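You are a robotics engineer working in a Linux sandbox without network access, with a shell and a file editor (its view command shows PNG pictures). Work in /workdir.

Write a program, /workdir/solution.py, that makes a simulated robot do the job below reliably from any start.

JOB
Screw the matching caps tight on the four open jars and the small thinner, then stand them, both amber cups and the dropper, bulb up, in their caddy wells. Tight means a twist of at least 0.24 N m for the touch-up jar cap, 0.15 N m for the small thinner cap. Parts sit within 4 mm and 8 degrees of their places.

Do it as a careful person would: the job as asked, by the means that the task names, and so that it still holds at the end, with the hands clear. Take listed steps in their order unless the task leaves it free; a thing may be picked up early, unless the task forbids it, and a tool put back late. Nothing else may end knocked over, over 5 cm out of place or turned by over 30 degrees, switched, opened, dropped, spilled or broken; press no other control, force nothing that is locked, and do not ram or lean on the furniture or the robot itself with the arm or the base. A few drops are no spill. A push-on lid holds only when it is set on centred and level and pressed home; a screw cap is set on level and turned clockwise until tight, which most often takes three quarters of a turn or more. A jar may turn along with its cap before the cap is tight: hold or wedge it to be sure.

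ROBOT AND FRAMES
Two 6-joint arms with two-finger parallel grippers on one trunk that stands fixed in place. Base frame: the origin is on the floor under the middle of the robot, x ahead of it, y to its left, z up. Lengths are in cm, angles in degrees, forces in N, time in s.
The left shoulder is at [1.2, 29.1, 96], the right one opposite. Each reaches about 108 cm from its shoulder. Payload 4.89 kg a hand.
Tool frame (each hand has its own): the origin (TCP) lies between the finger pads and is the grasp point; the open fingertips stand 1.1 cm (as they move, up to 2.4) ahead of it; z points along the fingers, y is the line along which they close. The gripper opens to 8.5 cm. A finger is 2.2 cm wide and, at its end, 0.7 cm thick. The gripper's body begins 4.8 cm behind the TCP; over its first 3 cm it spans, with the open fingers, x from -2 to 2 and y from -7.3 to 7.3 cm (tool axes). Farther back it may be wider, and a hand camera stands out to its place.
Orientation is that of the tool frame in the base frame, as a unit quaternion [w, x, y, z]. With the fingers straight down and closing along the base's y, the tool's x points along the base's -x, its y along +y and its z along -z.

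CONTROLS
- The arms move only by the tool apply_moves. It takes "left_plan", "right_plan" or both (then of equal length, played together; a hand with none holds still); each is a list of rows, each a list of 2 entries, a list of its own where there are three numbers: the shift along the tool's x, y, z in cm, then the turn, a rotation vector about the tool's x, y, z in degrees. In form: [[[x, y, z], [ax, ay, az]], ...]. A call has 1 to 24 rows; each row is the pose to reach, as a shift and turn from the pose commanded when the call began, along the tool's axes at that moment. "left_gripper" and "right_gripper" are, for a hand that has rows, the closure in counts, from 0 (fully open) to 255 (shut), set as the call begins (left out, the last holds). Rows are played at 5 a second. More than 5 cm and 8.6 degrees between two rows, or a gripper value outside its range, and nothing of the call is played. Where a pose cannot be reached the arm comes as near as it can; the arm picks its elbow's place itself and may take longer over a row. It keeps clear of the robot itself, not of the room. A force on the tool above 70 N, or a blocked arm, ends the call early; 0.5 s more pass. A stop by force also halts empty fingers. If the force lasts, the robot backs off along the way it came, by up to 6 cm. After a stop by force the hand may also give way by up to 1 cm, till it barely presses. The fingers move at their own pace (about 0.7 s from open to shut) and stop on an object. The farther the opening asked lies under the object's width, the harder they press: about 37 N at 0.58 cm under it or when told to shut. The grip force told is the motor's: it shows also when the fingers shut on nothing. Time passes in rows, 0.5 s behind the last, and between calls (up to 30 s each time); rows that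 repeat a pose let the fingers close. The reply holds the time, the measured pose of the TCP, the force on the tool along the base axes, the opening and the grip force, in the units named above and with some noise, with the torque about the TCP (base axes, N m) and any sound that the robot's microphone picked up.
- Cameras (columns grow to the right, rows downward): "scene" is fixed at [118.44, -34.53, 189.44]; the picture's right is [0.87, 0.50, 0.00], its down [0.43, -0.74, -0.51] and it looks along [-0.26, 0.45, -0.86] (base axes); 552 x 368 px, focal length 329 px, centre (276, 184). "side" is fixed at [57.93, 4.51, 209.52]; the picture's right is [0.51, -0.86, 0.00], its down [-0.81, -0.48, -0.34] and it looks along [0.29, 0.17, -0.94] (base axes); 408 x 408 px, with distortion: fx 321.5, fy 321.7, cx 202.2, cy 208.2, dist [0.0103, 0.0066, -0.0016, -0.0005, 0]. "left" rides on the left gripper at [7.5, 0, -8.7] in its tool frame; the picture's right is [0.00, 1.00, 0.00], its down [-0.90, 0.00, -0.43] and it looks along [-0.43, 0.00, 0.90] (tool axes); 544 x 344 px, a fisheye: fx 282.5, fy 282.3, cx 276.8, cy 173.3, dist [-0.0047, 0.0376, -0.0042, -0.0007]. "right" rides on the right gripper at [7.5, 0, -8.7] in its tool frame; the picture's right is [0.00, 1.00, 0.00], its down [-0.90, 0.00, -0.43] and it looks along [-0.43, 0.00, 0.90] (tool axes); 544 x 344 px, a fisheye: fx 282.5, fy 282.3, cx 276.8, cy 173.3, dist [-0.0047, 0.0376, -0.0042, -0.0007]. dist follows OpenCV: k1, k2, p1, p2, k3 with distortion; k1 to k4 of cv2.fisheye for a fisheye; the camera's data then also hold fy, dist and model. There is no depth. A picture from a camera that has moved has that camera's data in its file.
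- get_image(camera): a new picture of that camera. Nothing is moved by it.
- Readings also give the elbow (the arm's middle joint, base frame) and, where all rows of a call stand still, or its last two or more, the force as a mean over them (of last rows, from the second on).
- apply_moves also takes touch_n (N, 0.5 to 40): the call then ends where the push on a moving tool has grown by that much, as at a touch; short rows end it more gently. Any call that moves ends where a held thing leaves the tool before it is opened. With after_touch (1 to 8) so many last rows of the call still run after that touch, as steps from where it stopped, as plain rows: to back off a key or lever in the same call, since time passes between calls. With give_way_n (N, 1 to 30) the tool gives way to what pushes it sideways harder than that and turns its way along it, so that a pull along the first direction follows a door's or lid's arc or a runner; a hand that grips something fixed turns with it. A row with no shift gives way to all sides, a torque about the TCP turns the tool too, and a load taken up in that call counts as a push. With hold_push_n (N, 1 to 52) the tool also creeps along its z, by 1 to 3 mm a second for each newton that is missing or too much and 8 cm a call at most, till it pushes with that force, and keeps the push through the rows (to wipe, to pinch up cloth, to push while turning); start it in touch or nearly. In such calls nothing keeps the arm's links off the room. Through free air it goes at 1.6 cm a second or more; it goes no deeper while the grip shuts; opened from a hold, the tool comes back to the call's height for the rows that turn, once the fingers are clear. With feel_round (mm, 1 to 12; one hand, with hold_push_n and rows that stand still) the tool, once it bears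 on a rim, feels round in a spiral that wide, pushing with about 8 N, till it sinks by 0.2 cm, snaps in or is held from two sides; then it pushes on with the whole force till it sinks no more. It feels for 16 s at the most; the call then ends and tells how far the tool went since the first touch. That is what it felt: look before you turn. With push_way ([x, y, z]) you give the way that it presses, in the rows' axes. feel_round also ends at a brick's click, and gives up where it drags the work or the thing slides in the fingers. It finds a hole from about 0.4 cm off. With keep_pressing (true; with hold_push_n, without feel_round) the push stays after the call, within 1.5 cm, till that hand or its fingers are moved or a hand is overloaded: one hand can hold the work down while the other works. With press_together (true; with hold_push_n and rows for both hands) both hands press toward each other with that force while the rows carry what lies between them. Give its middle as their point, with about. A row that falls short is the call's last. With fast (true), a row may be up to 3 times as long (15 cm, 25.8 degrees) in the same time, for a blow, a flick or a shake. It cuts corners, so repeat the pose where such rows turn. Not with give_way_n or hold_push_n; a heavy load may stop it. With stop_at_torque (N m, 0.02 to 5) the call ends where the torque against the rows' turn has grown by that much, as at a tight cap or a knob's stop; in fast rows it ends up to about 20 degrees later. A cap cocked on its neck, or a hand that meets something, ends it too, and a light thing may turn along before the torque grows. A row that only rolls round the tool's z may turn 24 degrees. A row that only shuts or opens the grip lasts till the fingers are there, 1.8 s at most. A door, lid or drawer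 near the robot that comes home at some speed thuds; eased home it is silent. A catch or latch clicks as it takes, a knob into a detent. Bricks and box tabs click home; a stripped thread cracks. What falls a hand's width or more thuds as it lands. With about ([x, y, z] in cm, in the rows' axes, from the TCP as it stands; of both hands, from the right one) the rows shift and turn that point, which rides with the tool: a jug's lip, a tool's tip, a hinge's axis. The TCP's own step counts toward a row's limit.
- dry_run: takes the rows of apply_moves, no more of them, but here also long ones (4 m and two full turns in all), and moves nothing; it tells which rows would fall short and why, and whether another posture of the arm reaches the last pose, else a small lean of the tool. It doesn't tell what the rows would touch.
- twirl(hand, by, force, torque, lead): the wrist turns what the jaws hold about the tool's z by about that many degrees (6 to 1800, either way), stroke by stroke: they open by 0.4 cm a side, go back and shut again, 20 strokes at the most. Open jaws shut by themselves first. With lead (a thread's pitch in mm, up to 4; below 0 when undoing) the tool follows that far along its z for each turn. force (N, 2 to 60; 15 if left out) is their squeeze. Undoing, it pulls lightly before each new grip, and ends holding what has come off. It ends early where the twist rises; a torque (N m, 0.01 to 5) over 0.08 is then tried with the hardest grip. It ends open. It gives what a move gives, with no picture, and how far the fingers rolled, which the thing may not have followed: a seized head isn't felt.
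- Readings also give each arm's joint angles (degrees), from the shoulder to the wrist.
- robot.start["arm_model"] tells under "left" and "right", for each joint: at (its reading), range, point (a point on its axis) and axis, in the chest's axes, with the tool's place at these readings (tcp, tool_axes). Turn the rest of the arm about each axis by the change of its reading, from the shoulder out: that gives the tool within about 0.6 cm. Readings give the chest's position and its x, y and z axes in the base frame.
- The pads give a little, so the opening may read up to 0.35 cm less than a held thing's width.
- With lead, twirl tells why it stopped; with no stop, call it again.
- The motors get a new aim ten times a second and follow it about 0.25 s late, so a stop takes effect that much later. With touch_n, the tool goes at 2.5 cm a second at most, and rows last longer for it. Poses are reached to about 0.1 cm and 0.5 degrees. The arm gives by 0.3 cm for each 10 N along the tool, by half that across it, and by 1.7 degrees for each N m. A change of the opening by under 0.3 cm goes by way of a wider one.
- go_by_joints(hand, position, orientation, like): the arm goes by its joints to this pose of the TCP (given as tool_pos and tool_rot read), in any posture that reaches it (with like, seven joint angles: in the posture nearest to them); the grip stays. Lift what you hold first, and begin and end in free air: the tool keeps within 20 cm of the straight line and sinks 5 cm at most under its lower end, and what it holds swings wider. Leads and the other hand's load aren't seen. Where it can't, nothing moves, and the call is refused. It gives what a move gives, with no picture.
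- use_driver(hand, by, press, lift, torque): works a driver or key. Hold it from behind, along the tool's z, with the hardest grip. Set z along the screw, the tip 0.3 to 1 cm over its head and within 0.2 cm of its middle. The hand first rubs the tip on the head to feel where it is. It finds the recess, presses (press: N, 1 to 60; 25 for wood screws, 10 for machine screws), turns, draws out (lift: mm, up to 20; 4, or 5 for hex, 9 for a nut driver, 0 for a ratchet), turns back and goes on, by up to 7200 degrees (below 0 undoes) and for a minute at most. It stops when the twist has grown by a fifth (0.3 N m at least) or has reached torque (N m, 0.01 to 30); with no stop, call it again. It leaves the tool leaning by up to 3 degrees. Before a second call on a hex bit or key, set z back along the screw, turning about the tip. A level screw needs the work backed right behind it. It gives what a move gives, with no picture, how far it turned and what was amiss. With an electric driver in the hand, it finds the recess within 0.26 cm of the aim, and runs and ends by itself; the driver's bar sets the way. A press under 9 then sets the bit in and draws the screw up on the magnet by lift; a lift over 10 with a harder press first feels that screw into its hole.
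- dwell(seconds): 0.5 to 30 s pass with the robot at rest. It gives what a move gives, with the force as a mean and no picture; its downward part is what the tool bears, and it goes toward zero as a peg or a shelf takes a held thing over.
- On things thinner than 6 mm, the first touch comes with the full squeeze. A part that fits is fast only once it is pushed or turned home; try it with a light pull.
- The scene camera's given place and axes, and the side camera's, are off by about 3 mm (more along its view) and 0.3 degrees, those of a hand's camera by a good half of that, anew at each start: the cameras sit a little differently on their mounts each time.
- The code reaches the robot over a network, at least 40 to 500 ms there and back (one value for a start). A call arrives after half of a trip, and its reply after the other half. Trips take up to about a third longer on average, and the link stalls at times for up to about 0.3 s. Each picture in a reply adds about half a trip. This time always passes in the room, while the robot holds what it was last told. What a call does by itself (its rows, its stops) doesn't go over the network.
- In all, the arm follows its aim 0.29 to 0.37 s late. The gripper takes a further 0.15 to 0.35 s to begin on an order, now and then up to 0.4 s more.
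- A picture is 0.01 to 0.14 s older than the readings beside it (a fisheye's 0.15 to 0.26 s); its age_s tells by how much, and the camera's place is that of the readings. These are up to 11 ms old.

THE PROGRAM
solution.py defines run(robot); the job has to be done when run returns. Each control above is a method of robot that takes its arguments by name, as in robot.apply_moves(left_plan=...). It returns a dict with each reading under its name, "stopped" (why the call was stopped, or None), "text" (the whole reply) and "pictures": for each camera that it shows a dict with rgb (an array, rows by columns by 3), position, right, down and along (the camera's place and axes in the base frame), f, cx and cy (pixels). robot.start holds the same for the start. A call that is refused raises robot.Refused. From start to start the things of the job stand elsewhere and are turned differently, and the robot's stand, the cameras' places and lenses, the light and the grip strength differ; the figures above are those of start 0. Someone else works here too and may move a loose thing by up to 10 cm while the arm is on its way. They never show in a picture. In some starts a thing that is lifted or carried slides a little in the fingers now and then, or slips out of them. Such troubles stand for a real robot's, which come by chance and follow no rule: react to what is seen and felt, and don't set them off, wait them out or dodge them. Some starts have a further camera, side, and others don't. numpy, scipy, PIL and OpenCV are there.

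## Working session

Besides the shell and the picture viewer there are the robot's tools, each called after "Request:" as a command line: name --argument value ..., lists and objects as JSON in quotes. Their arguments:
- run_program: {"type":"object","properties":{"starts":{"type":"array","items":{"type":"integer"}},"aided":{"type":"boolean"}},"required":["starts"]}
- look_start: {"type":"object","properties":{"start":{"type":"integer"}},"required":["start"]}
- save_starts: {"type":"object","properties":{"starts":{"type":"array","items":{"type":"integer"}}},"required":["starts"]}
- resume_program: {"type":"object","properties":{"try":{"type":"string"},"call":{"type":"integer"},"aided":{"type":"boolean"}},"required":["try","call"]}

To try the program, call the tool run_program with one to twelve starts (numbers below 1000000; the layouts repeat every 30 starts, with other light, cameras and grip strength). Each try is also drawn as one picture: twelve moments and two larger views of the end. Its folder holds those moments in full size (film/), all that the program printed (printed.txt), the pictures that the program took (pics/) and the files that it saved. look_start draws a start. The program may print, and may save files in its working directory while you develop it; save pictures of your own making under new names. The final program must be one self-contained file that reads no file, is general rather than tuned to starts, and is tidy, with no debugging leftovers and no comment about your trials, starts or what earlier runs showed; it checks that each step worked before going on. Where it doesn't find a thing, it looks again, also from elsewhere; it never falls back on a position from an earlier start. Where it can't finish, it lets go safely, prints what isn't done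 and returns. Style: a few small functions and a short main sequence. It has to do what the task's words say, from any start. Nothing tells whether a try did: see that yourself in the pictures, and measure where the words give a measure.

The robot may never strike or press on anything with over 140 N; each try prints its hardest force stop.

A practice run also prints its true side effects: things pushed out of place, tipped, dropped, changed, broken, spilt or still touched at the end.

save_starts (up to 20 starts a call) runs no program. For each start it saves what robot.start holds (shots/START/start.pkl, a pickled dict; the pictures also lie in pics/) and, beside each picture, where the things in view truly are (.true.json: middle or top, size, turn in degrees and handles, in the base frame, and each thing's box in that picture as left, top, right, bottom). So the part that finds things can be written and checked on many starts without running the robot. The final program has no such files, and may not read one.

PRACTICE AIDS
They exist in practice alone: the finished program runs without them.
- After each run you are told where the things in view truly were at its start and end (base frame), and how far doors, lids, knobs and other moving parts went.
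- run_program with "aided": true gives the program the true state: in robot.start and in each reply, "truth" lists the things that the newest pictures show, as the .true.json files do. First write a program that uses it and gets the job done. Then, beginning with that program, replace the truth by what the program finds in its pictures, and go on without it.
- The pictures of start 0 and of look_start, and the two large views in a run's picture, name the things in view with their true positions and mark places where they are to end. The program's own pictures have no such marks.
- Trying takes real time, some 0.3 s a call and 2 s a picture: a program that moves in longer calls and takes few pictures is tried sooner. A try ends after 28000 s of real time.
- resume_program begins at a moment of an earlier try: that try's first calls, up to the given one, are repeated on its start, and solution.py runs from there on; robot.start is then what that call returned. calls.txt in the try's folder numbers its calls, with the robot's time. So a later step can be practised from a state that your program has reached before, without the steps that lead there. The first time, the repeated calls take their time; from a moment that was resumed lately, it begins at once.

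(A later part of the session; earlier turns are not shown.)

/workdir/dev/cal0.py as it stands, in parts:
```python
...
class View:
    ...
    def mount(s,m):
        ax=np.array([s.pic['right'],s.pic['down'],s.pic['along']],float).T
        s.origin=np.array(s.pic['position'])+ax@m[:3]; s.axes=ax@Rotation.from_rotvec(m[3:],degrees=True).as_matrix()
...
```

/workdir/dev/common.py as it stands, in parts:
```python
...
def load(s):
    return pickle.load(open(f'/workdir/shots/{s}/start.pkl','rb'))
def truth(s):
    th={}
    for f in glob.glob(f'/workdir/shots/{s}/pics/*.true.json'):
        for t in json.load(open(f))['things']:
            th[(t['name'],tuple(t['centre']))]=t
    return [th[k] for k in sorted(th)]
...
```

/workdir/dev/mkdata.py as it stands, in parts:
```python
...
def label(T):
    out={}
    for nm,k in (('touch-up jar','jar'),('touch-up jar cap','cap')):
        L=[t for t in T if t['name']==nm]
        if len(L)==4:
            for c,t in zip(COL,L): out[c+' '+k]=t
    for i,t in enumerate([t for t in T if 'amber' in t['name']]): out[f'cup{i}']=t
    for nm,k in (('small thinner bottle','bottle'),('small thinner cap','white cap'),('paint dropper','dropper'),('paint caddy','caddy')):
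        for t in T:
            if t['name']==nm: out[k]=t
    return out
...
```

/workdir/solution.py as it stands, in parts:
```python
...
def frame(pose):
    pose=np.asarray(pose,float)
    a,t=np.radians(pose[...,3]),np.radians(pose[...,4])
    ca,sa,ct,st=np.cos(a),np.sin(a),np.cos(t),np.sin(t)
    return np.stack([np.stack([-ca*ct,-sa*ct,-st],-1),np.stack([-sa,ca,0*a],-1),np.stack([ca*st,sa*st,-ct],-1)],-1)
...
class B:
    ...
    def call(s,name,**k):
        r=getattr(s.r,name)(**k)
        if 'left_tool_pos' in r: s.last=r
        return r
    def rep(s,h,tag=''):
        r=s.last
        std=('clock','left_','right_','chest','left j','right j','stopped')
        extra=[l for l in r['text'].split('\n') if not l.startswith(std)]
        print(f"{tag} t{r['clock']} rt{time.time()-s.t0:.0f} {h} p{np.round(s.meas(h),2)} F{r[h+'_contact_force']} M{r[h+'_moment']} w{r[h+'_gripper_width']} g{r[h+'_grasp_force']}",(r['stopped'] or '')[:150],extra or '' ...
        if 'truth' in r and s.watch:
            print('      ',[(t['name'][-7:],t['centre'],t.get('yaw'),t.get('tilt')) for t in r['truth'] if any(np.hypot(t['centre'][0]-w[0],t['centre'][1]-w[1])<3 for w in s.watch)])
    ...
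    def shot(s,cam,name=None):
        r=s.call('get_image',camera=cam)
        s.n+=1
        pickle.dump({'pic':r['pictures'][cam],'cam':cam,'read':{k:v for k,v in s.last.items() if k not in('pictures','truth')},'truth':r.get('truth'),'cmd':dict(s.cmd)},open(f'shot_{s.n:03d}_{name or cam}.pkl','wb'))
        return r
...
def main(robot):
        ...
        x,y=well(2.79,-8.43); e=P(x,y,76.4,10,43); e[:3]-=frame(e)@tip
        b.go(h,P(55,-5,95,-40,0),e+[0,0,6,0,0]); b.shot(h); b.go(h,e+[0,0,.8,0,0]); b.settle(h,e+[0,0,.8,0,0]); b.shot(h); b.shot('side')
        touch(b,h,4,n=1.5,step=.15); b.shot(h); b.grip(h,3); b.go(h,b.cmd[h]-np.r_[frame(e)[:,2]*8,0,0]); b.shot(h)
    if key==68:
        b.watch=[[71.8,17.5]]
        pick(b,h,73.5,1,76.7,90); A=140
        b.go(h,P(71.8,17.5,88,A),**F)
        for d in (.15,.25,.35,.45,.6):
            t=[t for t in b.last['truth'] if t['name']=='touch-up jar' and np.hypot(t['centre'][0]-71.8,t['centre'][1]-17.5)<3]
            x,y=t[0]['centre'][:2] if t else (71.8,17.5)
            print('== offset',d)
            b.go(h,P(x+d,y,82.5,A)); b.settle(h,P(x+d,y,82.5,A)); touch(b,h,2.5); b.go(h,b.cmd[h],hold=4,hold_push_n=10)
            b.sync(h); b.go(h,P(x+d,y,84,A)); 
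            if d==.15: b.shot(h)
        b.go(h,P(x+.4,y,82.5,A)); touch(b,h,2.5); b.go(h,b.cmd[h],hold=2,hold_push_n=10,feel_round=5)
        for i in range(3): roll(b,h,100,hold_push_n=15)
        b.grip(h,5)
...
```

```bash
cd /workdir; cat > src/10_head.py <<'E'
"""Caps four touch-up jars and a thinner bottle, then stands them, two cups and a dropper in a caddy.

Units are cm, degrees and N, in the base frame. A pose is (x, y, z, heading, tilt) of a TCP: at tilt 0
the fingers point straight down, and a positive tilt swings them toward the heading.
"""
from collections import namedtuple

import cv2
import numpy as np
from scipy.optimize import least_squares, linear_sum_assignment
from scipy.spatial import Delaunay, cKDTree
from scipy.spatial.transform import Rotation

# ---------------------------------------------------------------- the things of the job

# Arcs are the circles that show on a standing thing: (radius, height, which half shows).
WHOLE, NEAR, FAR = 0, -1, 1
Shape = namedtuple('Shape', 'radius height top_width arcs')
JAR = Shape(1.7, 4.9, 2.7, ((1.68, 3.0, WHOLE), (1.66, 0.7, NEAR), (1.38, 4.9, FAR)))
JAR_CAP = Shape(1.7, 1.7, 3.4, ((1.63, 1.7, WHOLE), (1.65, 0.1, NEAR)))
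CAPPED_JAR = Shape(1.7, 5.2, 3.4, ((1.63, 5.2, WHOLE), (1.66, 0.7, NEAR)))
BOTTLE = Shape(2.1, 9.6, 2.3, ((1.17, 9.65, WHOLE), (2.16, 0.5, NEAR), (2.16, 3.7, NEAR)))
BOTTLE_CAP = Shape(1.5, 1.6, 3.0, ((1.48, 1.65, WHOLE), (1.48, 0.1, NEAR)))
CAPPED_BOTTLE = Shape(2.1, 9.9, 3.0, ((1.48, 9.9, WHOLE), (2.16, 0.5, NEAR), (2.16, 3.7, NEAR)))
CUP = Shape(2.2, 3.8, 4.35, ((2.19, 3.85, WHOLE), (1.56, 0.1, NEAR)))
DROPPER = Shape(0.7, 1.4, 1.35, ())
DROPPER_LENGTH, BULB_LENGTH = 10.6, 2.8

# Wells in the caddy's own frame: x, y and the radius of the mouth as it shows.
WELLS = {'blue jar': (-2.43, -7.23, 2.25), 'red jar': (-2.43, -2.41, 2.25),
         'silver jar': (-2.43, 2.41, 2.25), 'black jar': (-2.43, 7.23, 2.25),
         'dropper': (2.78, -8.43, 0.45), 'first cup': (2.78, -4.22, 1.985),
         'second cup': (2.78, 1.19, 1.985), 'thinner': (2.78, 7.01, 2.25)}
CADDY_HALF, CADDY_HEIGHT, WELL_DEPTH = np.array([5.8, 10.2]), 2.4, 1.85
WORK_AREA = np.array([78.0, 5.0, 74.0 + CADDY_HEIGHT])
UP = np.array([0.0, 0.0, 1.0])


class Setback(Exception):
    """A step did not work; it may be tried again after a fresh look."""


def spun(points, degrees):
    return Rotation.from_euler('z', degrees, degrees=True).apply(np.reshape(points, (-1, 3))).reshape(np.shape(points))


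def direction(degrees):
    angle = np.radians(degrees)
    return np.stack([np.cos(angle), np.sin(angle), 0 * angle], -1)


def bearing(vector):
    return np.degrees(np.arctan2(vector[1], vector[0]))


def apart(a, b):
    """Horizontal distance."""
    return np.linalg.norm(np.asarray(a)[..., :2] - np.asarray(b)[..., :2], axis=-1)


E
cat > src/20_kin.py <<'E'
# ---------------------------------------------------------------- geometry of the arms and hands

MIRROR = {'left': -1.0, 'right': 1.0}
ARM_BASE = np.array([6.0, -42.0, 96.0])
UPPER_ARM, FOREARM, WRIST_ASIDE, WRIST_LINK, TOOL_LENGTH = 42.5, 39.2, 13.4, 10.0, 24.2
LONGEST_SPAN, ROLL_LIMIT = 81.0, 168.0
HAND_CAMERA = np.array([7.5, 0.0, -8.7])
GRIP_DEPTH = 1.2


def tool_axes(pose):
    heading, tilt = np.radians(pose[..., 3]), np.radians(pose[..., 4])
    ch, sh, ct, st = np.cos(heading), np.sin(heading), np.cos(tilt), np.sin(tilt)
    columns = ((-ch * ct, -sh * ct, -st), (-sh, ch, 0 * ch), (ch * st, sh * st, -ct))
    return np.stack([np.stack(column, -1) for column in columns], -1)


def shifted(pose, shift):
    return pose + np.r_[shift, 0, 0]


def posture(hand, pose):
    """Span from shoulder to wrist, and the angles of the base, elbow and three wrist joints."""
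    pose = pose * [1, MIRROR[hand], 1, MIRROR[hand], 1]
    wrist = pose[..., :3] - TOOL_LENGTH * tool_axes(pose)[..., 2] - ARM_BASE
    out = np.maximum(np.hypot(wrist[..., 0], wrist[..., 1]), WRIST_ASIDE + 0.1)
    base = np.arctan2(wrist[..., 1], wrist[..., 0]) - np.arcsin(WRIST_ASIDE / out)
    heading, tilt = np.radians(pose[..., 3]) - base, np.radians(pose[..., 4])
    aside = np.arcsin(np.sin(heading) * np.sin(tilt))
    pitch = np.arctan2(np.cos(heading) * np.sin(tilt), np.cos(tilt))
    roll = np.arctan2(np.sin(heading) * np.cos(tilt), np.cos(heading))
    roll = roll + 2 * np.pi * np.round((heading - roll) / (2 * np.pi))
    ahead = np.sqrt(out ** 2 - WRIST_ASIDE ** 2) - WRIST_LINK * np.cos(pitch)
    high = wrist[..., 2] - WRIST_LINK * np.sin(pitch)
    span = np.hypot(ahead, high)
    elbow = np.arccos(np.clip((span ** 2 - UPPER_ARM ** 2 - FOREARM ** 2) / (2 * UPPER_ARM * FOREARM), -1, 1))
    lift = np.arctan2(ahead, high) - np.arctan2(FOREARM * np.sin(elbow), UPPER_ARM + FOREARM * np.cos(elbow))
    return (span, *np.degrees([base, elbow, lift + elbow + pitch, aside, roll]))


def reachable(hand, pose):
    span, _, elbow, bend, aside, roll = posture(hand, pose)
    return ((span <= LONGEST_SPAN) & (elbow < 145) & (bend > -20) & (bend < 255)
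            & (np.abs(aside) < 70) & (np.abs(roll) <= ROLL_LIMIT + 1))


def neutral_heading(hand, point):
    """The heading at which the wrist's roll is in the middle of its range, fingers straight down."""
    return MIRROR[hand] * posture(hand, np.r_[point[:3], 0, 0])[1]


def drawn_in(hand, pose):
    """The pose, moved toward the arm's base by as much as it is too far out."""
    inward = direction(bearing(ARM_BASE * [1, MIRROR[hand], 1] - pose[:3]))
    for _ in range(3):
        pose = shifted(pose, inward * max(0.0, posture(hand, pose)[0] - LONGEST_SPAN + 0.05))
    return pose


def way_between(start, goal, step, turn):
    """Poses after start up to goal. The wrist moves in a straight line, which keeps them within reach."""
    ends = np.array([start, goal])
    wrists = ends[:, :2] - TOOL_LENGTH * tool_axes(ends)[:, :2, 2]
    change = goal - start
    swing = np.radians(abs(change[3])) * TOOL_LENGTH * np.abs(np.sin(np.radians(ends[:, 4]))).max()
    length = max(np.linalg.norm(change[:3]), apart(*wrists) + swing)
    count = max(1, int(np.ceil(max(length / step, np.hypot(*change[3:]) / turn))))
    share = np.arange(1, count + 1)[:, None] / count
    poses = start + share * change
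    poses[:, :2] = wrists[0] + share * (wrists[1] - wrists[0]) + TOOL_LENGTH * tool_axes(poses)[:, :2, 2]
    return poses


def fingertip(opening):
    """How far the fingertips stand ahead of the TCP."""
    return 2.45 - 5.7 + np.sqrt(5.7 ** 2 - (opening / 2 - 0.55) ** 2)


def top_in_hand(width, tilt):
    """Where, in the tool frame, the middle of a standing thing's top lies when it is gripped at this tilt."""
    sin, cos, tip = np.sin(np.radians(tilt)), np.cos(np.radians(tilt)), fingertip(width)
    pad, up = np.array([0.5 * sin / cos, 0, tip - 0.6]), np.array([-sin, 0, -cos])
    lowest_corner = np.array([1.1 * np.sign(tilt), 0, tip])
    return pad + up * (GRIP_DEPTH - (pad - lowest_corner) @ up)


def pose_for(point, in_hand, heading, tilt):
    """The pose that brings a point of the tool frame to a point of the base frame."""
    pose = np.r_[point, heading, tilt]
    return shifted(pose, -tool_axes(pose) @ in_hand)


def hand_boxes(opening):
    """The hand as boxes in the tool frame: (least x, most x, half width in y, least z, most z)."""
    tip, half = fingertip(opening), opening / 2
    return np.array([(-1.1, 1.1, half + 0.7, tip - 0.7, tip), (-1.1, 1.1, half + 1.3, tip - 3.8, tip - 0.7),
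                     (-1.6, 1.6, half + 3.2, tip - 6.0, tip - 3.8), (-2.0, 2.0, 7.1, -9.0, tip - 6.0),
                     (-5.2, 3.8, 3.8, -24.0, -6.0), (3.0, 10.0, 3.0, -11.8, -8.1)])


def clearance(pose, opening, points):
    """The least distance from the hand to any of the points."""
    points = points[apart(points, pose) < 22]
    x, y, z = ((points - pose[:3]) @ tool_axes(pose)).T[:, :, None]
    x0, x1, half, z0, z1 = hand_boxes(opening).T
    gaps = np.stack([np.maximum(x0 - x, x - x1), np.abs(y) - half, np.maximum(z0 - z, z - z1)])
    distance = np.linalg.norm(np.maximum(gaps, 0), axis=0) + np.minimum(gaps.max(0), 0)
    return distance.min(initial=10.0)


E
cat > src/30_arm.py <<'E'
# ---------------------------------------------------------------- commanding the arms

# Length and turn of one row, and whether the rows are fast ones.
Pace = namedtuple('Pace', 'step turn fast')
BRISK, LADEN, GENTLE = Pace(8.0, 18.0, True), Pace(5.0, 18.0, True), Pace(2.5, 7.0, False)
CREEP = Pace(0.3, 7.0, False)
SHUT = 0.0


class Arm:
    """One arm. Each move starts from the measured pose, so errors never add up."""

    def __init__(self, robot, hand, readings):
        self.robot, self.hand, self.readings = robot, hand, readings
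        self.mount = np.zeros(6)    # how the hand camera sits off its given place and axes
        self.load = None            # the thing in the fingers
        self.in_hand = None         # the middle of its top, in the tool frame

    def read(self, name):
        return np.array(self.readings[f'{self.hand}_{name}'], float)

    @property
    def axes(self):
        return Rotation.from_quat(np.roll(self.read('tool_rot'), -1)).as_matrix()

    @property
    def pose(self):
        axes, joints = self.axes, self.read('joint angles')
        roughly = MIRROR[self.hand] * (joints[0] - joints[6])
        heading = roughly + (bearing([axes[1, 1], -axes[0, 1]]) - roughly + 180) % 360 - 180
        return np.r_[self.read('tool_pos'), heading, bearing([-axes[2, 2], -axes[2, 0]])]

    @property
    def opening(self):
        return float(self.read('gripper_width'))

    def play(self, rows, opening=None, **options):
        """Plays rows and returns why they were stopped, if they were."""
        if opening is not None:
            options[f'{self.hand}_gripper'] = int(np.clip(round((8.52 - opening) * 30), 0, 255))
        try:
            reply = self.robot.apply_moves(**{f'{self.hand}_plan': np.asarray(rows, float).tolist()}, **options)
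        except self.robot.Refused as refusal:
            raise Setback(f'a move was refused: {refusal}')
        self.readings.update(reply)
        if self.load and opening is None and not self.holds(self.load.shape.top_width):
            lost, self.load = self.load, None
            lost.dropped(self.pose)
            raise Setback(f'the {lost.name} slipped out of the fingers')
        return reply['stopped']

    def holds(self, width):
        return self.read('grasp_force') > 2 and abs(self.opening - width) < 0.7

    def stay(self, rows=1, **options):
        return self.play(np.zeros((rows, 2, 3)), **options)

    def roll(self, degrees, per_row=22.0, **options):
        """Turns about the tool's own z, clockwise seen from above."""
        count = int(np.ceil(abs(degrees) / per_row))
        rows = np.zeros((count, 2, 3))
        rows[:, 1, 2] = np.arange(1, count + 1) * degrees / count
        return self.play(rows, **options)

    def follow(self, poses, **options):
        for first in range(0, len(poses), 24):
            part, axes = poses[first:first + 24], self.axes
            give = self.read('contact_force') @ axes * [0.015, 0.015, 0.03]
            shifts = (part[:, :3] - self.read('tool_pos')) @ axes + give * (np.linalg.norm(give) > 0.05)
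            turns = Rotation.from_matrix(axes.T @ tool_axes(part)).as_rotvec(degrees=True)
            stopped = self.play(np.stack([shifts, turns], 1), **options)
            if stopped:
                return stopped
        return None

    def move(self, *goals, pace=GENTLE, **options):
        """Moves through free air, by way of each goal."""
        poses = [self.pose[None]]
        for goal in goals:
            poses.append(way_between(poses[-1][-1], goal, pace.step, pace.turn))
            poses += [goal[None]] * pace.fast
        stopped = self.follow(np.vstack(poses[1:] + poses[-1:] * pace.fast), fast=pace.fast, **options)
        if stopped or np.linalg.norm(self.pose[:3] - goals[-1][:3]) > 1.5:
            raise Setback(f'the {self.hand} hand did not arrive: {stopped or "it fell short"}')

    def settle(self, goal, within=0.07):
        for _ in range(3):
            if apart(self.pose, goal) < within and abs(self.pose[2] - goal[2]) < 0.2:
                break
            self.move(goal)

    def feel_toward(self, goal, force, step=CREEP.step):
        """Moves slowly toward the goal till something is touched, and returns by how much it fell short."""
        self.follow(way_between(self.pose, goal, step, CREEP.turn), touch_n=force)
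        return np.linalg.norm(self.pose[:3] - goal[:3])

    def press_down(self, force, rows=4):
        """Sinks till the tool bears down with this force."""
        self.stay(rows, hold_push_n=force, push_way=(-UP @ self.axes).tolist())

    def view(self):
        return View(self.robot.get_image(camera=self.hand)['pictures'][self.hand], self.mount)


E
cat > src/40_vision.py <<'E'
# ---------------------------------------------------------------- seeing

FINGER_ROW = 198    # below this row a hand camera's picture shows the fingers


class View:
    """A picture and the camera that took it."""

    def __init__(self, picture, mount=np.zeros(6)):
        self.picture, self.fisheye = picture, picture.get('model') == 'fisheye'
        self.whole = cv2.GaussianBlur(picture['rgb'].astype(np.float32), (0, 0), 0.6)
        self.rgb = self.whole[:FINGER_ROW] if self.fisheye else self.whole
        self.set_mount(mount)

    def set_mount(self, mount):
        axes = np.array([self.picture[name] for name in ('right', 'down', 'along')], float).T
        self.eye = np.array(self.picture['position']) + axes @ mount[:3]
        self.axes = axes @ Rotation.from_rotvec(mount[3:], degrees=True).as_matrix()

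    def pixels(self, points):
        camera = self.picture
        x, y, z = np.moveaxis((points - self.eye) @ self.axes, -1, 0)
        if self.fisheye:
            off_axis = np.hypot(x, y) + 1e-9
            angle = np.arctan2(off_axis, z)
            gain = angle * np.polyval([*camera['dist'][::-1], 1], angle ** 2) / off_axis
        else:
            gain = 1 / np.maximum(z, 1e-3)
        return np.stack([camera['f'] * gain * x + camera['cx'],
                         camera.get('fy', camera['f']) * gain * y + camera['cy']], -1)

    def colours(self, points):
        """The colour seen toward each point; NaN where it is out of view."""
        at = self.pixels(points).astype(np.float32).reshape(-1, points.shape[-2], 2)
        return cv2.remap(self.rgb, at, None, cv2.INTER_LINEAR, borderValue=(np.nan,) * 3).reshape(points.shape)

    def onto_level(self, points, z):
        """The points moved along their lines of sight to the height z."""
        return self.eye + (points - self.eye) * (z - self.eye[2]) / (points[..., 2:] - self.eye[2])


def grid(centre, half, step):
    ticks = np.arange(-round(half / step), round(half / step) + 1) * step
    x, y = np.meshgrid(centre[0] + ticks, centre[1] + ticks)
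    return np.stack([x, y, np.full_like(x, centre[2])], -1)


def window(size, step):
    return (round(size / step) | 1,) * 2


class Edges:
    """The edges of a view, laid flat on a level square, as doubled-angle directions of even strength."""

    def __init__(self, view, centre, half, step, blur):
        points = grid(centre, half, step)
        self.eye, self.corner, self.step = view.eye, points[0, 0], step
        rgb = view.colours(points)
        gx, gy = (cv2.Sobel(rgb, -1, *order) / (8 * step) for order in ((1, 0), (0, 1)))
        seen = np.isfinite(gx + gy).all(-1)
        pixel = np.linalg.norm(points - view.eye, axis=-1) / view.picture['f']
        light = cv2.blur(np.nan_to_num(rgb.mean(-1), nan=100), window(1.5, step)) + 20
        gain = (pixel / light) ** 2 * seen
        xx, yy, xy = (np.nan_to_num((a * b).mean(-1)) * gain for a, b in ((gx, gx), (gy, gy), (gx, gy)))
        strongest = cv2.dilate(xx + yy, np.ones(window(0.4, step))) + 0.03 ** 2
        field = np.dstack([(xx - yy) / strongest, 2 * xy / strongest, seen])
        self.field = cv2.GaussianBlur(field.astype(np.float32), (0, 0), blur / step)

    def match(self, places, arcs, spokes=24):
        """For a thing standing at each place: how well its arcs show, and what share of them is in view."""
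        away = (places[..., :2] - self.eye[:2]).astype(np.float32)
        origin = ((self.eye - self.corner)[:2] / self.step).astype(np.float32)
        total = seen = weight = 0
        for angle in np.arange(spokes) * 2 * np.pi / spokes:
            way = np.array([np.cos(angle), np.sin(angle)], np.float32)
            along, doubled = away @ way, np.array([np.cos(2 * angle), np.sin(2 * angle), 0], np.float32)
            for radius, height, half in arcs:
                scale = float((self.eye[2] - self.corner[2]) / (self.eye[2] - places[0, 0, 2] - height) / self.step)
                found = cv2.remap(self.field, (away + radius * way) * scale + origin, None, cv2.INTER_LINEAR)
                shows = along * half >= 0
                total, seen, weight = total + shows * (found @ doubled), seen + shows * found[..., 2], weight + shows
        return total / weight, seen / weight


def summit(score, places):
    """The middle of the highest peak of a score."""
    above = np.maximum(score - score.max() + 0.15 * abs(score.max()) + 1e-6, 0)
    patches = cv2.connectedComponents((above > 0).astype(np.uint8))[1]
    weight = above * (patches == patches.flat[score.argmax()])
    return (places * weight[..., None]).sum((0, 1)) / weight.sum()


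def pinpoint(view, place, arcs, within):
    """Where near the place the arcs fit best, how well, and what share of them is in view."""
    heights = [height for _, height, _ in arcs]
    top = place + max(heights) * UP
    foot = view.onto_level(place + min(heights) * UP, top[2])
    edges = Edges(view, (top + foot) / 2, within + 2.8 + min(apart(top, foot) / 2, 10), 0.06, 0.05)
    places = grid(place, within, 0.04)
    score, seen = edges.match(places, arcs, 32)
    return summit(score, places), score.max(), seen.flat[score.argmax()]


# ---------------------------------------------------------------- finding the caddy

def well_at(caddy, name):
    """The middle of a well's mouth. The caddy is given as the middle of its top and its turn."""
    return caddy[:3] + spun([*WELLS[name][:2], 0], caddy[3])


def detail(rgb, step):
    level = np.log(rgb + 25)
    level = 2.5 * level - 1.5 * level.mean(-1, keepdims=True)
    return level - cv2.GaussianBlur(level, (0, 0), 1.2 / step)


def caddy_drawing(step):
    rings = {'blue jar': (30, 55, 160), 'red jar': (175, 35, 30), 'silver jar': (120, 125, 130),
             'black jar': (30, 30, 30)}
    points = grid((0, 0, 0), CADDY_HALF[1] + 1, step)
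    points = points[:, np.abs(points[0, :, 0]) < CADDY_HALF[0] + 1.1]
    rgb = np.full(points.shape, 185, np.float32)
    rgb[(np.abs(points[..., :2]) < CADDY_HALF).all(-1)] = 160, 140, 105
    for name, well in WELLS.items():
        rgb[apart(points, well) < well[2]] = rings.get(name, 0)
        rgb[apart(points, well) < well[2] - 0.45 * (name in rings)] = 45, 35, 28
    return detail(cv2.GaussianBlur(rgb, (0, 0), 0.7), step)


def spot_caddy(view, centre, half, step=0.4):
    """The best likeness to the caddy around the centre, and the caddy's rough pose there."""
    drawing, flat = caddy_drawing(step), grid((0, 0, 0), half + 11, step)
    best = -1.0, None
    for turn in range(-90, 90, 6):
        points = spun(flat, turn) + centre
        seen = detail(np.nan_to_num(view.colours(points), nan=150), step)
        for flip in (1, -1):
            fit = cv2.matchTemplate(seen, drawing[::flip, ::flip], cv2.TM_CCOEFF_NORMED)
            _, likeness, _, (column, row) = cv2.minMaxLoc(fit)
            if likeness > best[0]:
                middle = points[row + len(drawing) // 2, column + drawing.shape[1] // 2]
                best = likeness, np.r_[middle, (turn + 270 - 90 * flip) % 360 - 180]
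    return best


def sight_wells(view, caddy, within, names=WELLS):
    """The pixels at which the mouths of these wells show."""
    sightings = {}
    for name in names:
        middle, score, seen = pinpoint(view, well_at(caddy, name), ((WELLS[name][2], 0, WHOLE),), within)
        if seen > 0.85 and score > 0.35:
            sightings[name] = view.pixels(middle)
    return sightings


def misfit(view, caddy, sightings):
    """How far off the wells show, in units of their usual scatter."""
    return np.ravel([view.pixels(well_at(caddy, name)) - at for name, at in sightings.items()]) / 0.4


def calibrate(views, caddy):
    """Fits the caddy's pose and both hand cameras' mounts to views of the wells, given as {hand: views}."""
    def misfits(unknowns, sightings):
        for index, seen_by_hand in enumerate(views.values()):
            for view in seen_by_hand:
                view.set_mount(unknowns[4 + 6 * index:10 + 6 * index])
        return np.concatenate([misfit(view, unknowns[:4], seen) for view, seen in sightings] + [unknowns[4:] / 0.27])

    unknowns = np.r_[caddy, np.zeros(6 * len(views))]
    for within in (1.2, 0.4):
        sightings = [(view, sight_wells(view, unknowns[:4], within)) for view in sum(views.values(), [])]
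        unknowns = least_squares(misfits, unknowns, loss='cauchy', args=(sightings,)).x
    agreeing = (np.abs(misfits(unknowns, sightings)[:4 - len(unknowns)]) < 4).sum() // 2
    return unknowns[:4], dict(zip(views, unknowns[4:].reshape(-1, 6))), agreeing


E
cat > dev/p4.py <<'E'
import sys,pickle,time
np.set_printoptions(suppress=True,linewidth=200,precision=2)
def rest_pose(hand): return np.array([50,-36*MIRROR[hand],102,0,0.])
def camera_pose(hand,target,distance,heading,tilt=0):
    ray=np.array([-0.24,0,0.97])
    outward=neutral_heading(hand,target)
    for extra in range(0,55,5):
        for h,t in ((heading,tilt+extra*(1 if abs(heading-outward)<90 else -1)),(outward,extra+10)):
            pose=pose_for(target,HAND_CAMERA+distance*ray,h,t)
            if reachable(hand,pose) and pose[2]>89: return pose
    print('NO VIEW',hand,target,heading)
def log(arm,tag):
    r=arm.readings; h=arm.hand
    extra=[l for l in r['text'].split('\n') if not l.startswith(('clock','left_','right_','chest','stopped'))]
    T=[(t['name'][-7:],t['centre'],t.get('yaw'),t.get('tilt')) for t in r.get('truth',[]) if apart(t['centre'],arm.pose)<5 and 'caddy' not in t['name']]
    print(f"t{r['clock']} {h[0]} {tag} p{arm.pose} F{r[h+'_contact_force']} M{r[h+'_moment']} w{arm.opening} g{r[h+'_grasp_force']}",(r['stopped'] or '')[:90],extra or '',str(T).replace("'",'').replace(',',''))
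_play=Arm.play
def play(self,rows,opening=None,**o):
    try: return _play(self,rows,opening,**o)
    finally: log(self,' '.join(f'{k}={v}' for k,v in o.items() if k not in('push_way',) and v)+f' n{len(rows)}')
Arm.play=play
class Th:
    def __init__(s,t,shape): s.place=np.r_[t['centre'][:2],74.]; s.shape=shape; s.name=t['name']
    def dropped(s,p): print('DROPPED')
N=[0]
def shot(arm,tag):
    r=arm.robot.get_image(camera=arm.hand); N[0]+=1
    pickle.dump({'pic':r['pictures'][arm.hand],'cam':arm.hand,'truth':r.get('truth'),'pose':arm.pose,'axes':arm.axes},open(f'shot_{N[0]:03d}_{tag}.pkl','wb'))
    return View(r['pictures'][arm.hand],arm.mount)
def travel(arm,goal,z=89,**o):
    p=arm.pose; z=max(z,goal[2]); w=[]
    if p[2]<z-.5: w.append(drawn_in(arm.hand,np.r_[p[:2],z,p[3:]]))
    w.append(drawn_in(arm.hand,np.r_[goal[:2],z,goal[3:]]))
    if goal[2]<z: w.append(goal)
    arm.move(*w,pace=LADEN if arm.load else BRISK,**o)
def pick(arm,th,A,T=0,dx=0):
    w=th.shape.top_width; top=th.place+UP*th.shape.height; g=pose_for(top,top_in_hand(w,T),A,T)
    travel(arm,shifted(g,UP*11),opening=w+1.6); shot(arm,'look')
    arm.move(shifted(g,UP*2.2),pace=Pace(4.5,7,False)); arm.feel_toward(g,4,.5); arm.settle(g,.12); arm.stay(opening=SHUT)
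    arm.load=th; arm.in_hand=(top-arm.pose[:3])@arm.axes*[1,0,1]; print('in hand',arm.in_hand)
def lever(arm,point,zero):
    F=arm.read('contact_force')-zero[0]; M=(arm.read('moment')-zero[1])*100-np.cross(point-arm.pose[:3],F)
    return np.array([-M[1],M[0],0])/max(F[2],1)
def probe_cap(arm,other,cap,ves,rng,caddy,well):
    pick(arm,cap,neutral_heading(arm.hand,cap.place)+60)
    A=neutral_heading(arm.hand,ves.place)+165; rim=ves.place+UP*ves.shape.height
    g=pose_for(rim+UP*cap.shape.height,arm.in_hand,A,0); travel(arm,shifted(g,UP*8),91); shot(arm,'held')
    g=shifted(g,direction(rng.uniform(0,360))*.35)
    for i in range(8):
        arm.move(shifted(g,UP*.4),pace=Pace(4.5,7,False)); arm.settle(shifted(g,UP*.4),.09); arm.press_down(12)
        print('SINK',g[2]-arm.pose[2])
        if g[2]-arm.pose[2]>.5: break
        l=lever(arm,arm.pose[:3]+arm.axes@arm.in_hand-UP*cap.shape.height,(0,0)); print('LEVER',l,'true',ves.place-arm.pose[:3]-arm.axes@arm.in_hand)
        g[:2]=arm.pose[:2]+.2*l[:2]/np.linalg.norm(l); arm.move(shifted(arm.pose,UP*.4))
    else: return
    arm.roll(330,hold_push_n=15)
    two=rng.random()<.5
    if two:
        p=arm.pose; arm.load=None; arm.stay(opening=cap.shape.top_width+1.2); arm.move(p); arm.roll(-330); arm.stay(opening=SHUT); arm.load=cap; arm.roll(300,hold_push_n=15)
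    shape=CAPPED_JAR if ves.shape is JAR else CAPPED_BOTTLE; cap.shape=shape; hang=arm.pose[2]-74; print('HANG',hang)
    s=MIRROR[arm.hand]; at=np.array([66,-8*s,92+hang-(0 if ves.shape is JAR else 3)]); travel(arm,np.r_[at,neutral_heading(arm.hand,at)+150,0],95); shot(arm,'heldvessel')
    body=arm.pose[:3]+arm.axes@[arm.in_hand[0],0,hang-(1.6 if ves.shape is JAR else 4.5)]
    h=pose_for(body,[0,0,1.0],-50*s,80); pre=shifted(h,-tool_axes(h)[:,2]*8)
    other.move(pre,pace=BRISK,opening=6.5); shot(other,'holder'); other.move(h); other.settle(h,.12); other.stay(opening=SHUT)
    if not two:
        arm.roll(200,per_row=8.4,stop_at_torque=.08); arm.stay(3)
    lim=rng.choice([.4,.4,2])
    for i in range(25):
        arm.roll(4 if i<12 else 10,2); m=(arm.read('moment')[2]-other.read('moment')[2])/2; print('TORQUE',m)
        if m>lim or 'crack' in arm.readings['text']: break
    other.stay(opening=6.5); other.move(pre); other.move(rest_pose(other.hand),pace=BRISK)
    w=well_at(caddy,well); A=neutral_heading(arm.hand,w)+70; foot=np.array([arm.in_hand[0],0,hang])
    g=pose_for(w,foot,A,0)
    if not reachable(arm.hand,g): w=ves.place+UP*WELL_DEPTH; g=pose_for(w,foot,neutral_heading(arm.hand,w),0); print('well too far')
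    travel(arm,shifted(g,UP*7),95); shot(arm,'well')
    g=shifted(g,direction(rng.uniform(0,360))*rng.choice([.2,.35,.5]))
    for i in range(6):
        arm.move(shifted(g,UP*.4),pace=Pace(4.5,7,False)); arm.settle(shifted(g,UP*.4),.09); arm.press_down(8,6)
        print('WELL SINK',g[2]-arm.pose[2],'true',w-arm.pose[:3]-arm.axes@foot)
        if g[2]-arm.pose[2]>1.4: break
        l=lever(arm,arm.pose[:3]+arm.axes@foot,(0,0)); print('LEVER',l)
        g[:2]=arm.pose[:2]-.2*l[:2]/np.linalg.norm(l); arm.move(np.r_[arm.pose[:2],g[2]+.4,g[3:]])
    arm.move(arm.pose); arm.load=None; arm.stay(opening=4.4); travel(arm,shifted(arm.pose,UP*10)); shot(arm,'placed'); travel(arm,rest_pose(arm.hand))
def probe_dropper(arms,t,caddy,rng):
    u=direction(t['yaw']+95+1.3); c=np.array(t['centre']); bulb=np.r_[(c-u*3.9)[:2],74]; arm=arms['right']; th=Th(t,DROPPER); th.place=bulb
    A=bearing(u)-180
    if not reachable('right',pose_for(bulb+UP*12,top_in_hand(1.35,-45),A,-45)): print('dropper out of reach'); return
    pick(arm,th,A,-45); tip=(np.r_[(c+u*5.3)[:2],74.3]-arm.pose[:3])@arm.axes; tip[1]=0
    travel(arm,shifted(arm.pose,UP*14)); shot(arm,'heldDropper'); w=well_at(caddy,'dropper'); g=pose_for(w,tip,neutral_heading('right',w),42.7)
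    arm.move(shifted(g,UP*6),pace=LADEN); shot(arm,'dropperHover'); arm.move(shifted(g,UP*.6)); arm.settle(shifted(g,UP*.6)); shot(arm,'dropperNear')
    short=arm.feel_toward(shifted(g,-UP*2.3),5,.2); print('DROPPER short',short); arm.stay(3)
    if short>.8: arm.stay(5,hold_push_n=4,push_way=(-UP@arm.axes).tolist())
    if rng.random()<.5: arm.stay(4,give_way_n=1)
    shot(arm,'dropperIn'); arm.load=None
    if rng.random()<.5: arm.stay(opening=1.6); arm.stay(4)
    arm.stay(opening=3.5); arm.stay(4); arm.move(shifted(arm.pose,-arm.axes[:,2]*7)); shot(arm,'dropperFree'); print([t for t in arm.readings['truth'] if 'dropper' in t['name']])
def main(robot):
    R=dict(robot.start); arms={h:Arm(robot,h,R) for h in MIRROR}; T=R['truth']; rng=np.random.default_rng(int(R['left_tool_pos'][0]*100))
    pickle.dump(robot.start,open('start.pkl','wb'))
    like,caddy=max((spot_caddy(View(p),WORK_AREA,36) for c,p in R['pictures'].items() if c not in MIRROR),key=lambda x:x[0]); print(like,caddy)
    arms['right'].move(rest_pose('right'),pace=BRISK); views={}
    for h,arm in arms.items():
        s=MIRROR[h]; views[h]=[]; out=neutral_heading(h,caddy)
        plan=[(caddy[:3]+spun([x,-s*y,-2.4],caddy[3]),34,caddy[3],0) for x,y in ((-9,32),(9,32),(9,10),(-9,10))]+[(caddy[:3],23,out,25),(caddy[:3],23,out+s*70,0),(caddy[:3],26,out+s*150,-15)]
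        for p in plan:
            arm.move(camera_pose(h,*p),pace=BRISK); views[h].append(shot(arm,'survey'))
        arm.move(rest_pose(h),pace=BRISK)
    _,c2=spot_caddy(views['left'][4],caddy[:3],4,.25)
    caddy,mounts,n=calibrate(views,c2); t=[t for t in T if 'caddy' in t['name']][0]; tc=np.r_[t['centre'][:2],76.4,t['yaw']+90]
    print('CADDY',caddy-tc,n,mounts); pickle.dump((caddy,mounts),open('cal.pkl','wb'))
    for h in arms: arms[h].mount=mounts[h]
    caddy[2]=76.4
    by=lambda n:[t for t in T if t['name']==n]
    pairs=[(Th(c,JAR_CAP),Th(j,JAR),n+' jar') for c,j,n in zip(by('touch-up jar cap'),by('touch-up jar'),('black','silver','red','blue'))]
    tp=[(Th(c,BOTTLE_CAP),Th(j,BOTTLE),'thinner') for c,j in zip(by('small thinner cap'),by('small thinner bottle'))]
    bottle=np.array(by('small thinner bottle')[0]['centre'])
    for cap,ves,well in tp+pairs:
        hs=[h for h in arms if all(reachable(h,np.r_[x.place[:2],z,neutral_heading(h,x.place),0]) for x,z in((cap,82),(ves,88))) and (well=='thinner' or min(apart(ves.place,bottle),apart(cap.place,bottle))>9)]
        if hs:
            try: probe_cap(arms[hs[0]],arms['right' if hs[0]=='left' else 'left'],cap,ves,rng,caddy,well)
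            except Setback as e: print('SETBACK',e); shot(arms[hs[0]],'setback'); return
            break
    try: probe_dropper(arms,by('paint dropper')[0],caddy,rng)
    except Setback as e: print('SETBACK',e); shot(arms['right'],'setback')
def run(robot):
    sys.stdout=open('log.txt','w',buffering=1)
    try: main(robot)
    finally: sys.stdout=sys.__stdout__
E
cat src/10_head.py src/20_kin.py src/30_arm.py src/40_vision.py dev/p4.py > solution.py
cat > /tmp/t.py <<'E'
import sys; sys.path.insert(0,'/workdir/dev')
exec(open('/workdir/solution.py').read())
import common
for s in range(30):
    T=common.truth(s); t=[t for t in T if 'caddy' in t['name']][0]; caddy=np.r_[t['centre'][:2],76.4,t['yaw']+90]; bad=0; tl=[]
    for h in MIRROR:
        sg=MIRROR[h]; out=neutral_heading(h,caddy); prev=rest_pose(h)
        plan=[(caddy[:3]+spun([x,-sg*y,-2.4],caddy[3]),34,caddy[3],0) for x,y in ((-9,32),(9,32),(9,10),(-9,10))]+[(caddy[:3],23,out,25),(caddy[:3],23,out+sg*70,0),(caddy[:3],26,out+sg*150,-15)]
        for p in [camera_pose(h,*p) for p in plan]+[rest_pose(h)]:
            w=way_between(prev,p,8,18); bad+=(~reachable(h,w)).sum(); prev=p; tl.append(f'{p[3]:.0f}/{p[4]:.0f}')
            st=np.linalg.norm(np.diff(w[:,:3],axis=0),axis=1).max(initial=0)
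            if st>9: print('step',st)
    d=[t for t in T if 'dropper' in t['name']][0]; u=direction(d['yaw']+96); b=np.array(d['centre'])-u*3.9
    print(s,bad,' '.join(tl),'dropper',[reachable(h,pose_for(b+UP*12,top_in_hand(1.35,-45),bearing(u)-180,-45)).item() for h in MIRROR])
print(top_in_hand(3.4,0),top_in_hand(1.35,-45),top_in_hand(3.4,30))
E
python /tmp/t.py
```

```text
0 0 -16/0 5/15 -7/15 -16/0 -13/25 -13/10 -163/-15 0/0 -16/0 -16/0 16/15 -16/0 24/25 24/20 174/-15 0/0 dropper [False, True]
1 0 -46/0 -7/15 -18/10 -46/0 -22/25 -92/0 -172/-15 0/0 -46/0 -46/0 -46/0 -46/0 22/25 92/0 172/-15 0/0 dropper [True, True]
2 0 -8/0 14/10 -0/10 -8/0 -6/25 -76/0 -156/-15 0/0 -8/0 -8/0 23/15 -8/0 31/25 31/20 181/-20 0/0 dropper [True, True]
3 1 -11/0 10/15 -3/10 -11/0 -9/25 -79/0 -159/-15 0/0 -11/0 7/10 20/15 -11/0 27/25 27/20 177/-20 0/0 dropper [True, True]
4 0 -4/0 5/10 -9/15 -4/0 -15/25 -15/10 -165/-15 0/0 -4/0 1/10 14/15 -4/0 21/25 21/15 171/-15 0/0 dropper [False, True]
5 0 0/0 0/0 0/0 0/0 -22/25 -92/0 -172/-15 0/0 0/0 0/0 0/0 0/0 20/25 90/0 170/-15 0/0 dropper [False, True]
6 0 0/0 0/0 -4/10 0/0 -11/25 -81/0 -161/-15 0/0 0/0 6/10 20/15 0/0 27/25 27/15 177/-15 0/0 dropper [True, True]
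7 0 0/0 3/10 -11/10 0/0 -18/25 -18/10 -168/-15 0/0 0/0 -1/10 12/15 0/0 19/25 19/10 169/-15 0/0 dropper [False, True]
8 0 5/0 5/0 -10/10 5/0 -18/25 -88/0 -168/-15 0/0 5/0 0/10 14/10 5/0 21/25 21/10 171/-15 0/0 dropper [False, True]
9 0 -11/0 -11/0 -11/0 -11/0 -15/25 -85/0 -165/-15 0/0 -11/0 -11/0 18/10 -11/0 26/25 26/10 176/-15 0/0 dropper [True, True]
10 0 3/0 3/0 3/0 3/0 -18/25 -88/0 -168/-15 0/0 3/0 3/0 15/10 3/0 23/25 93/0 173/-15 0/0 dropper [True, True]
11 0 8/0 8/0 -6/10 8/0 -15/25 -85/0 -165/-15 0/0 8/0 4/10 17/15 8/0 24/25 24/10 174/-15 0/0 dropper [True, True]
12 0 0/0 0/0 0/0 0/0 -8/25 -78/0 -158/-15 0/0 0/0 0/0 23/10 0/0 31/25 31/10 181/-15 0/0 dropper [True, True]
13 0 0/0 10/10 -3/10 0/0 -11/25 -81/0 -161/-15 0/0 0/0 6/10 19/20 0/0 26/25 26/20 176/-20 0/0 dropper [True, True]
14 0 11/0 11/0 11/0 11/0 -16/25 -86/0 -166/-15 0/0 11/0 4/10 18/10 11/0 25/25 95/0 175/-15 0/0 dropper [True, True]
15 0 -3/0 10/10 -4/10 -3/0 -11/25 -81/0 -161/-15 0/0 -3/0 6/10 19/15 -3/0 27/25 27/15 177/-15 0/0 dropper [True, True]
16 0 -52/0 -10/15 -52/0 -52/0 -24/25 -94/0 -174/-15 0/0 -52/0 -52/0 -52/0 -52/0 24/25 94/0 174/-15 0/0 dropper [True, True]
17 0 0/0 0/0 -13/10 0/0 -21/25 -21/10 -171/-15 0/0 0/0 0/0 11/10 0/0 18/25 88/0 168/-15 0/0 dropper [False, True]
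18 0 0/0 0/0 -10/10 0/0 -18/25 -88/0 -168/-15 0/0 0/0 0/0 14/10 0/0 21/25 21/10 171/-15 0/0 dropper [False, True]
19 0 4/0 9/10 -5/10 4/0 -12/25 -12/10 -162/-15 0/0 4/0 4/15 17/20 4/0 24/25 24/20 174/-20 0/0 dropper [False, True]
20 0 -14/0 6/10 -7/10 -14/0 -13/25 -83/0 -163/-15 0/0 -14/0 -14/0 17/10 -14/0 25/25 25/15 175/-15 0/0 dropper [True, True]
21 0 3/0 9/10 -5/10 3/0 -12/25 -12/10 -162/-15 0/0 3/0 4/10 17/20 3/0 24/25 24/20 174/-15 0/0 dropper [False, True]
22 0 5/0 14/10 -0/10 5/0 -8/25 -78/0 -158/-15 0/0 5/0 9/15 21/20 24/10 28/25 28/25 178/-25 0/0 dropper [True, True]
23 0 -6/0 6/10 -8/10 -6/0 -16/25 -86/0 -166/-15 0/0 -6/0 -6/0 15/10 -6/0 24/25 24/10 174/-15 0/0 dropper [True, True]
24 0 2/0 2/0 2/0 2/0 -19/25 -89/0 -169/-15 0/0 2/0 2/0 14/10 2/0 22/25 92/0 172/-15 0/0 dropper [True, True]
25 0 -4/0 -4/0 -4/0 -4/0 -16/25 -86/0 -166/-15 0/0 -4/0 -4/0 17/10 -4/0 25/25 95/0 175/-15 0/0 dropper [True, True]
26 0 0/0 0/0 0/0 0/0 -8/25 -78/0 -158/-15 0/0 0/0 9/10 22/15 0/0 30/25 30/20 180/-15 0/0 dropper [True, True]
27 0 0/0 4/10 -10/10 0/0 -17/25 -17/10 -167/-15 0/0 0/0 -0/10 13/15 0/0 20/25 20/10 170/-15 0/0 dropper [False, True]
28 0 0/0 0/0 0/0 0/0 -23/25 -93/0 -173/-15 0/0 0/0 0/0 0/0 0/0 27/25 97/0 177/-15 0/0 dropper [True, True]
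29 0 0/0 0/0 -10/10 0/0 -18/25 -88/0 -168/-15 0/0 0/0 0/0 14/10 0/0 21/25 21/10 171/-15 0/0 dropper [False, True]
[0.   0.   1.13] [-0.25  0.    1.6 ] [0.15 0.   1.49]
```

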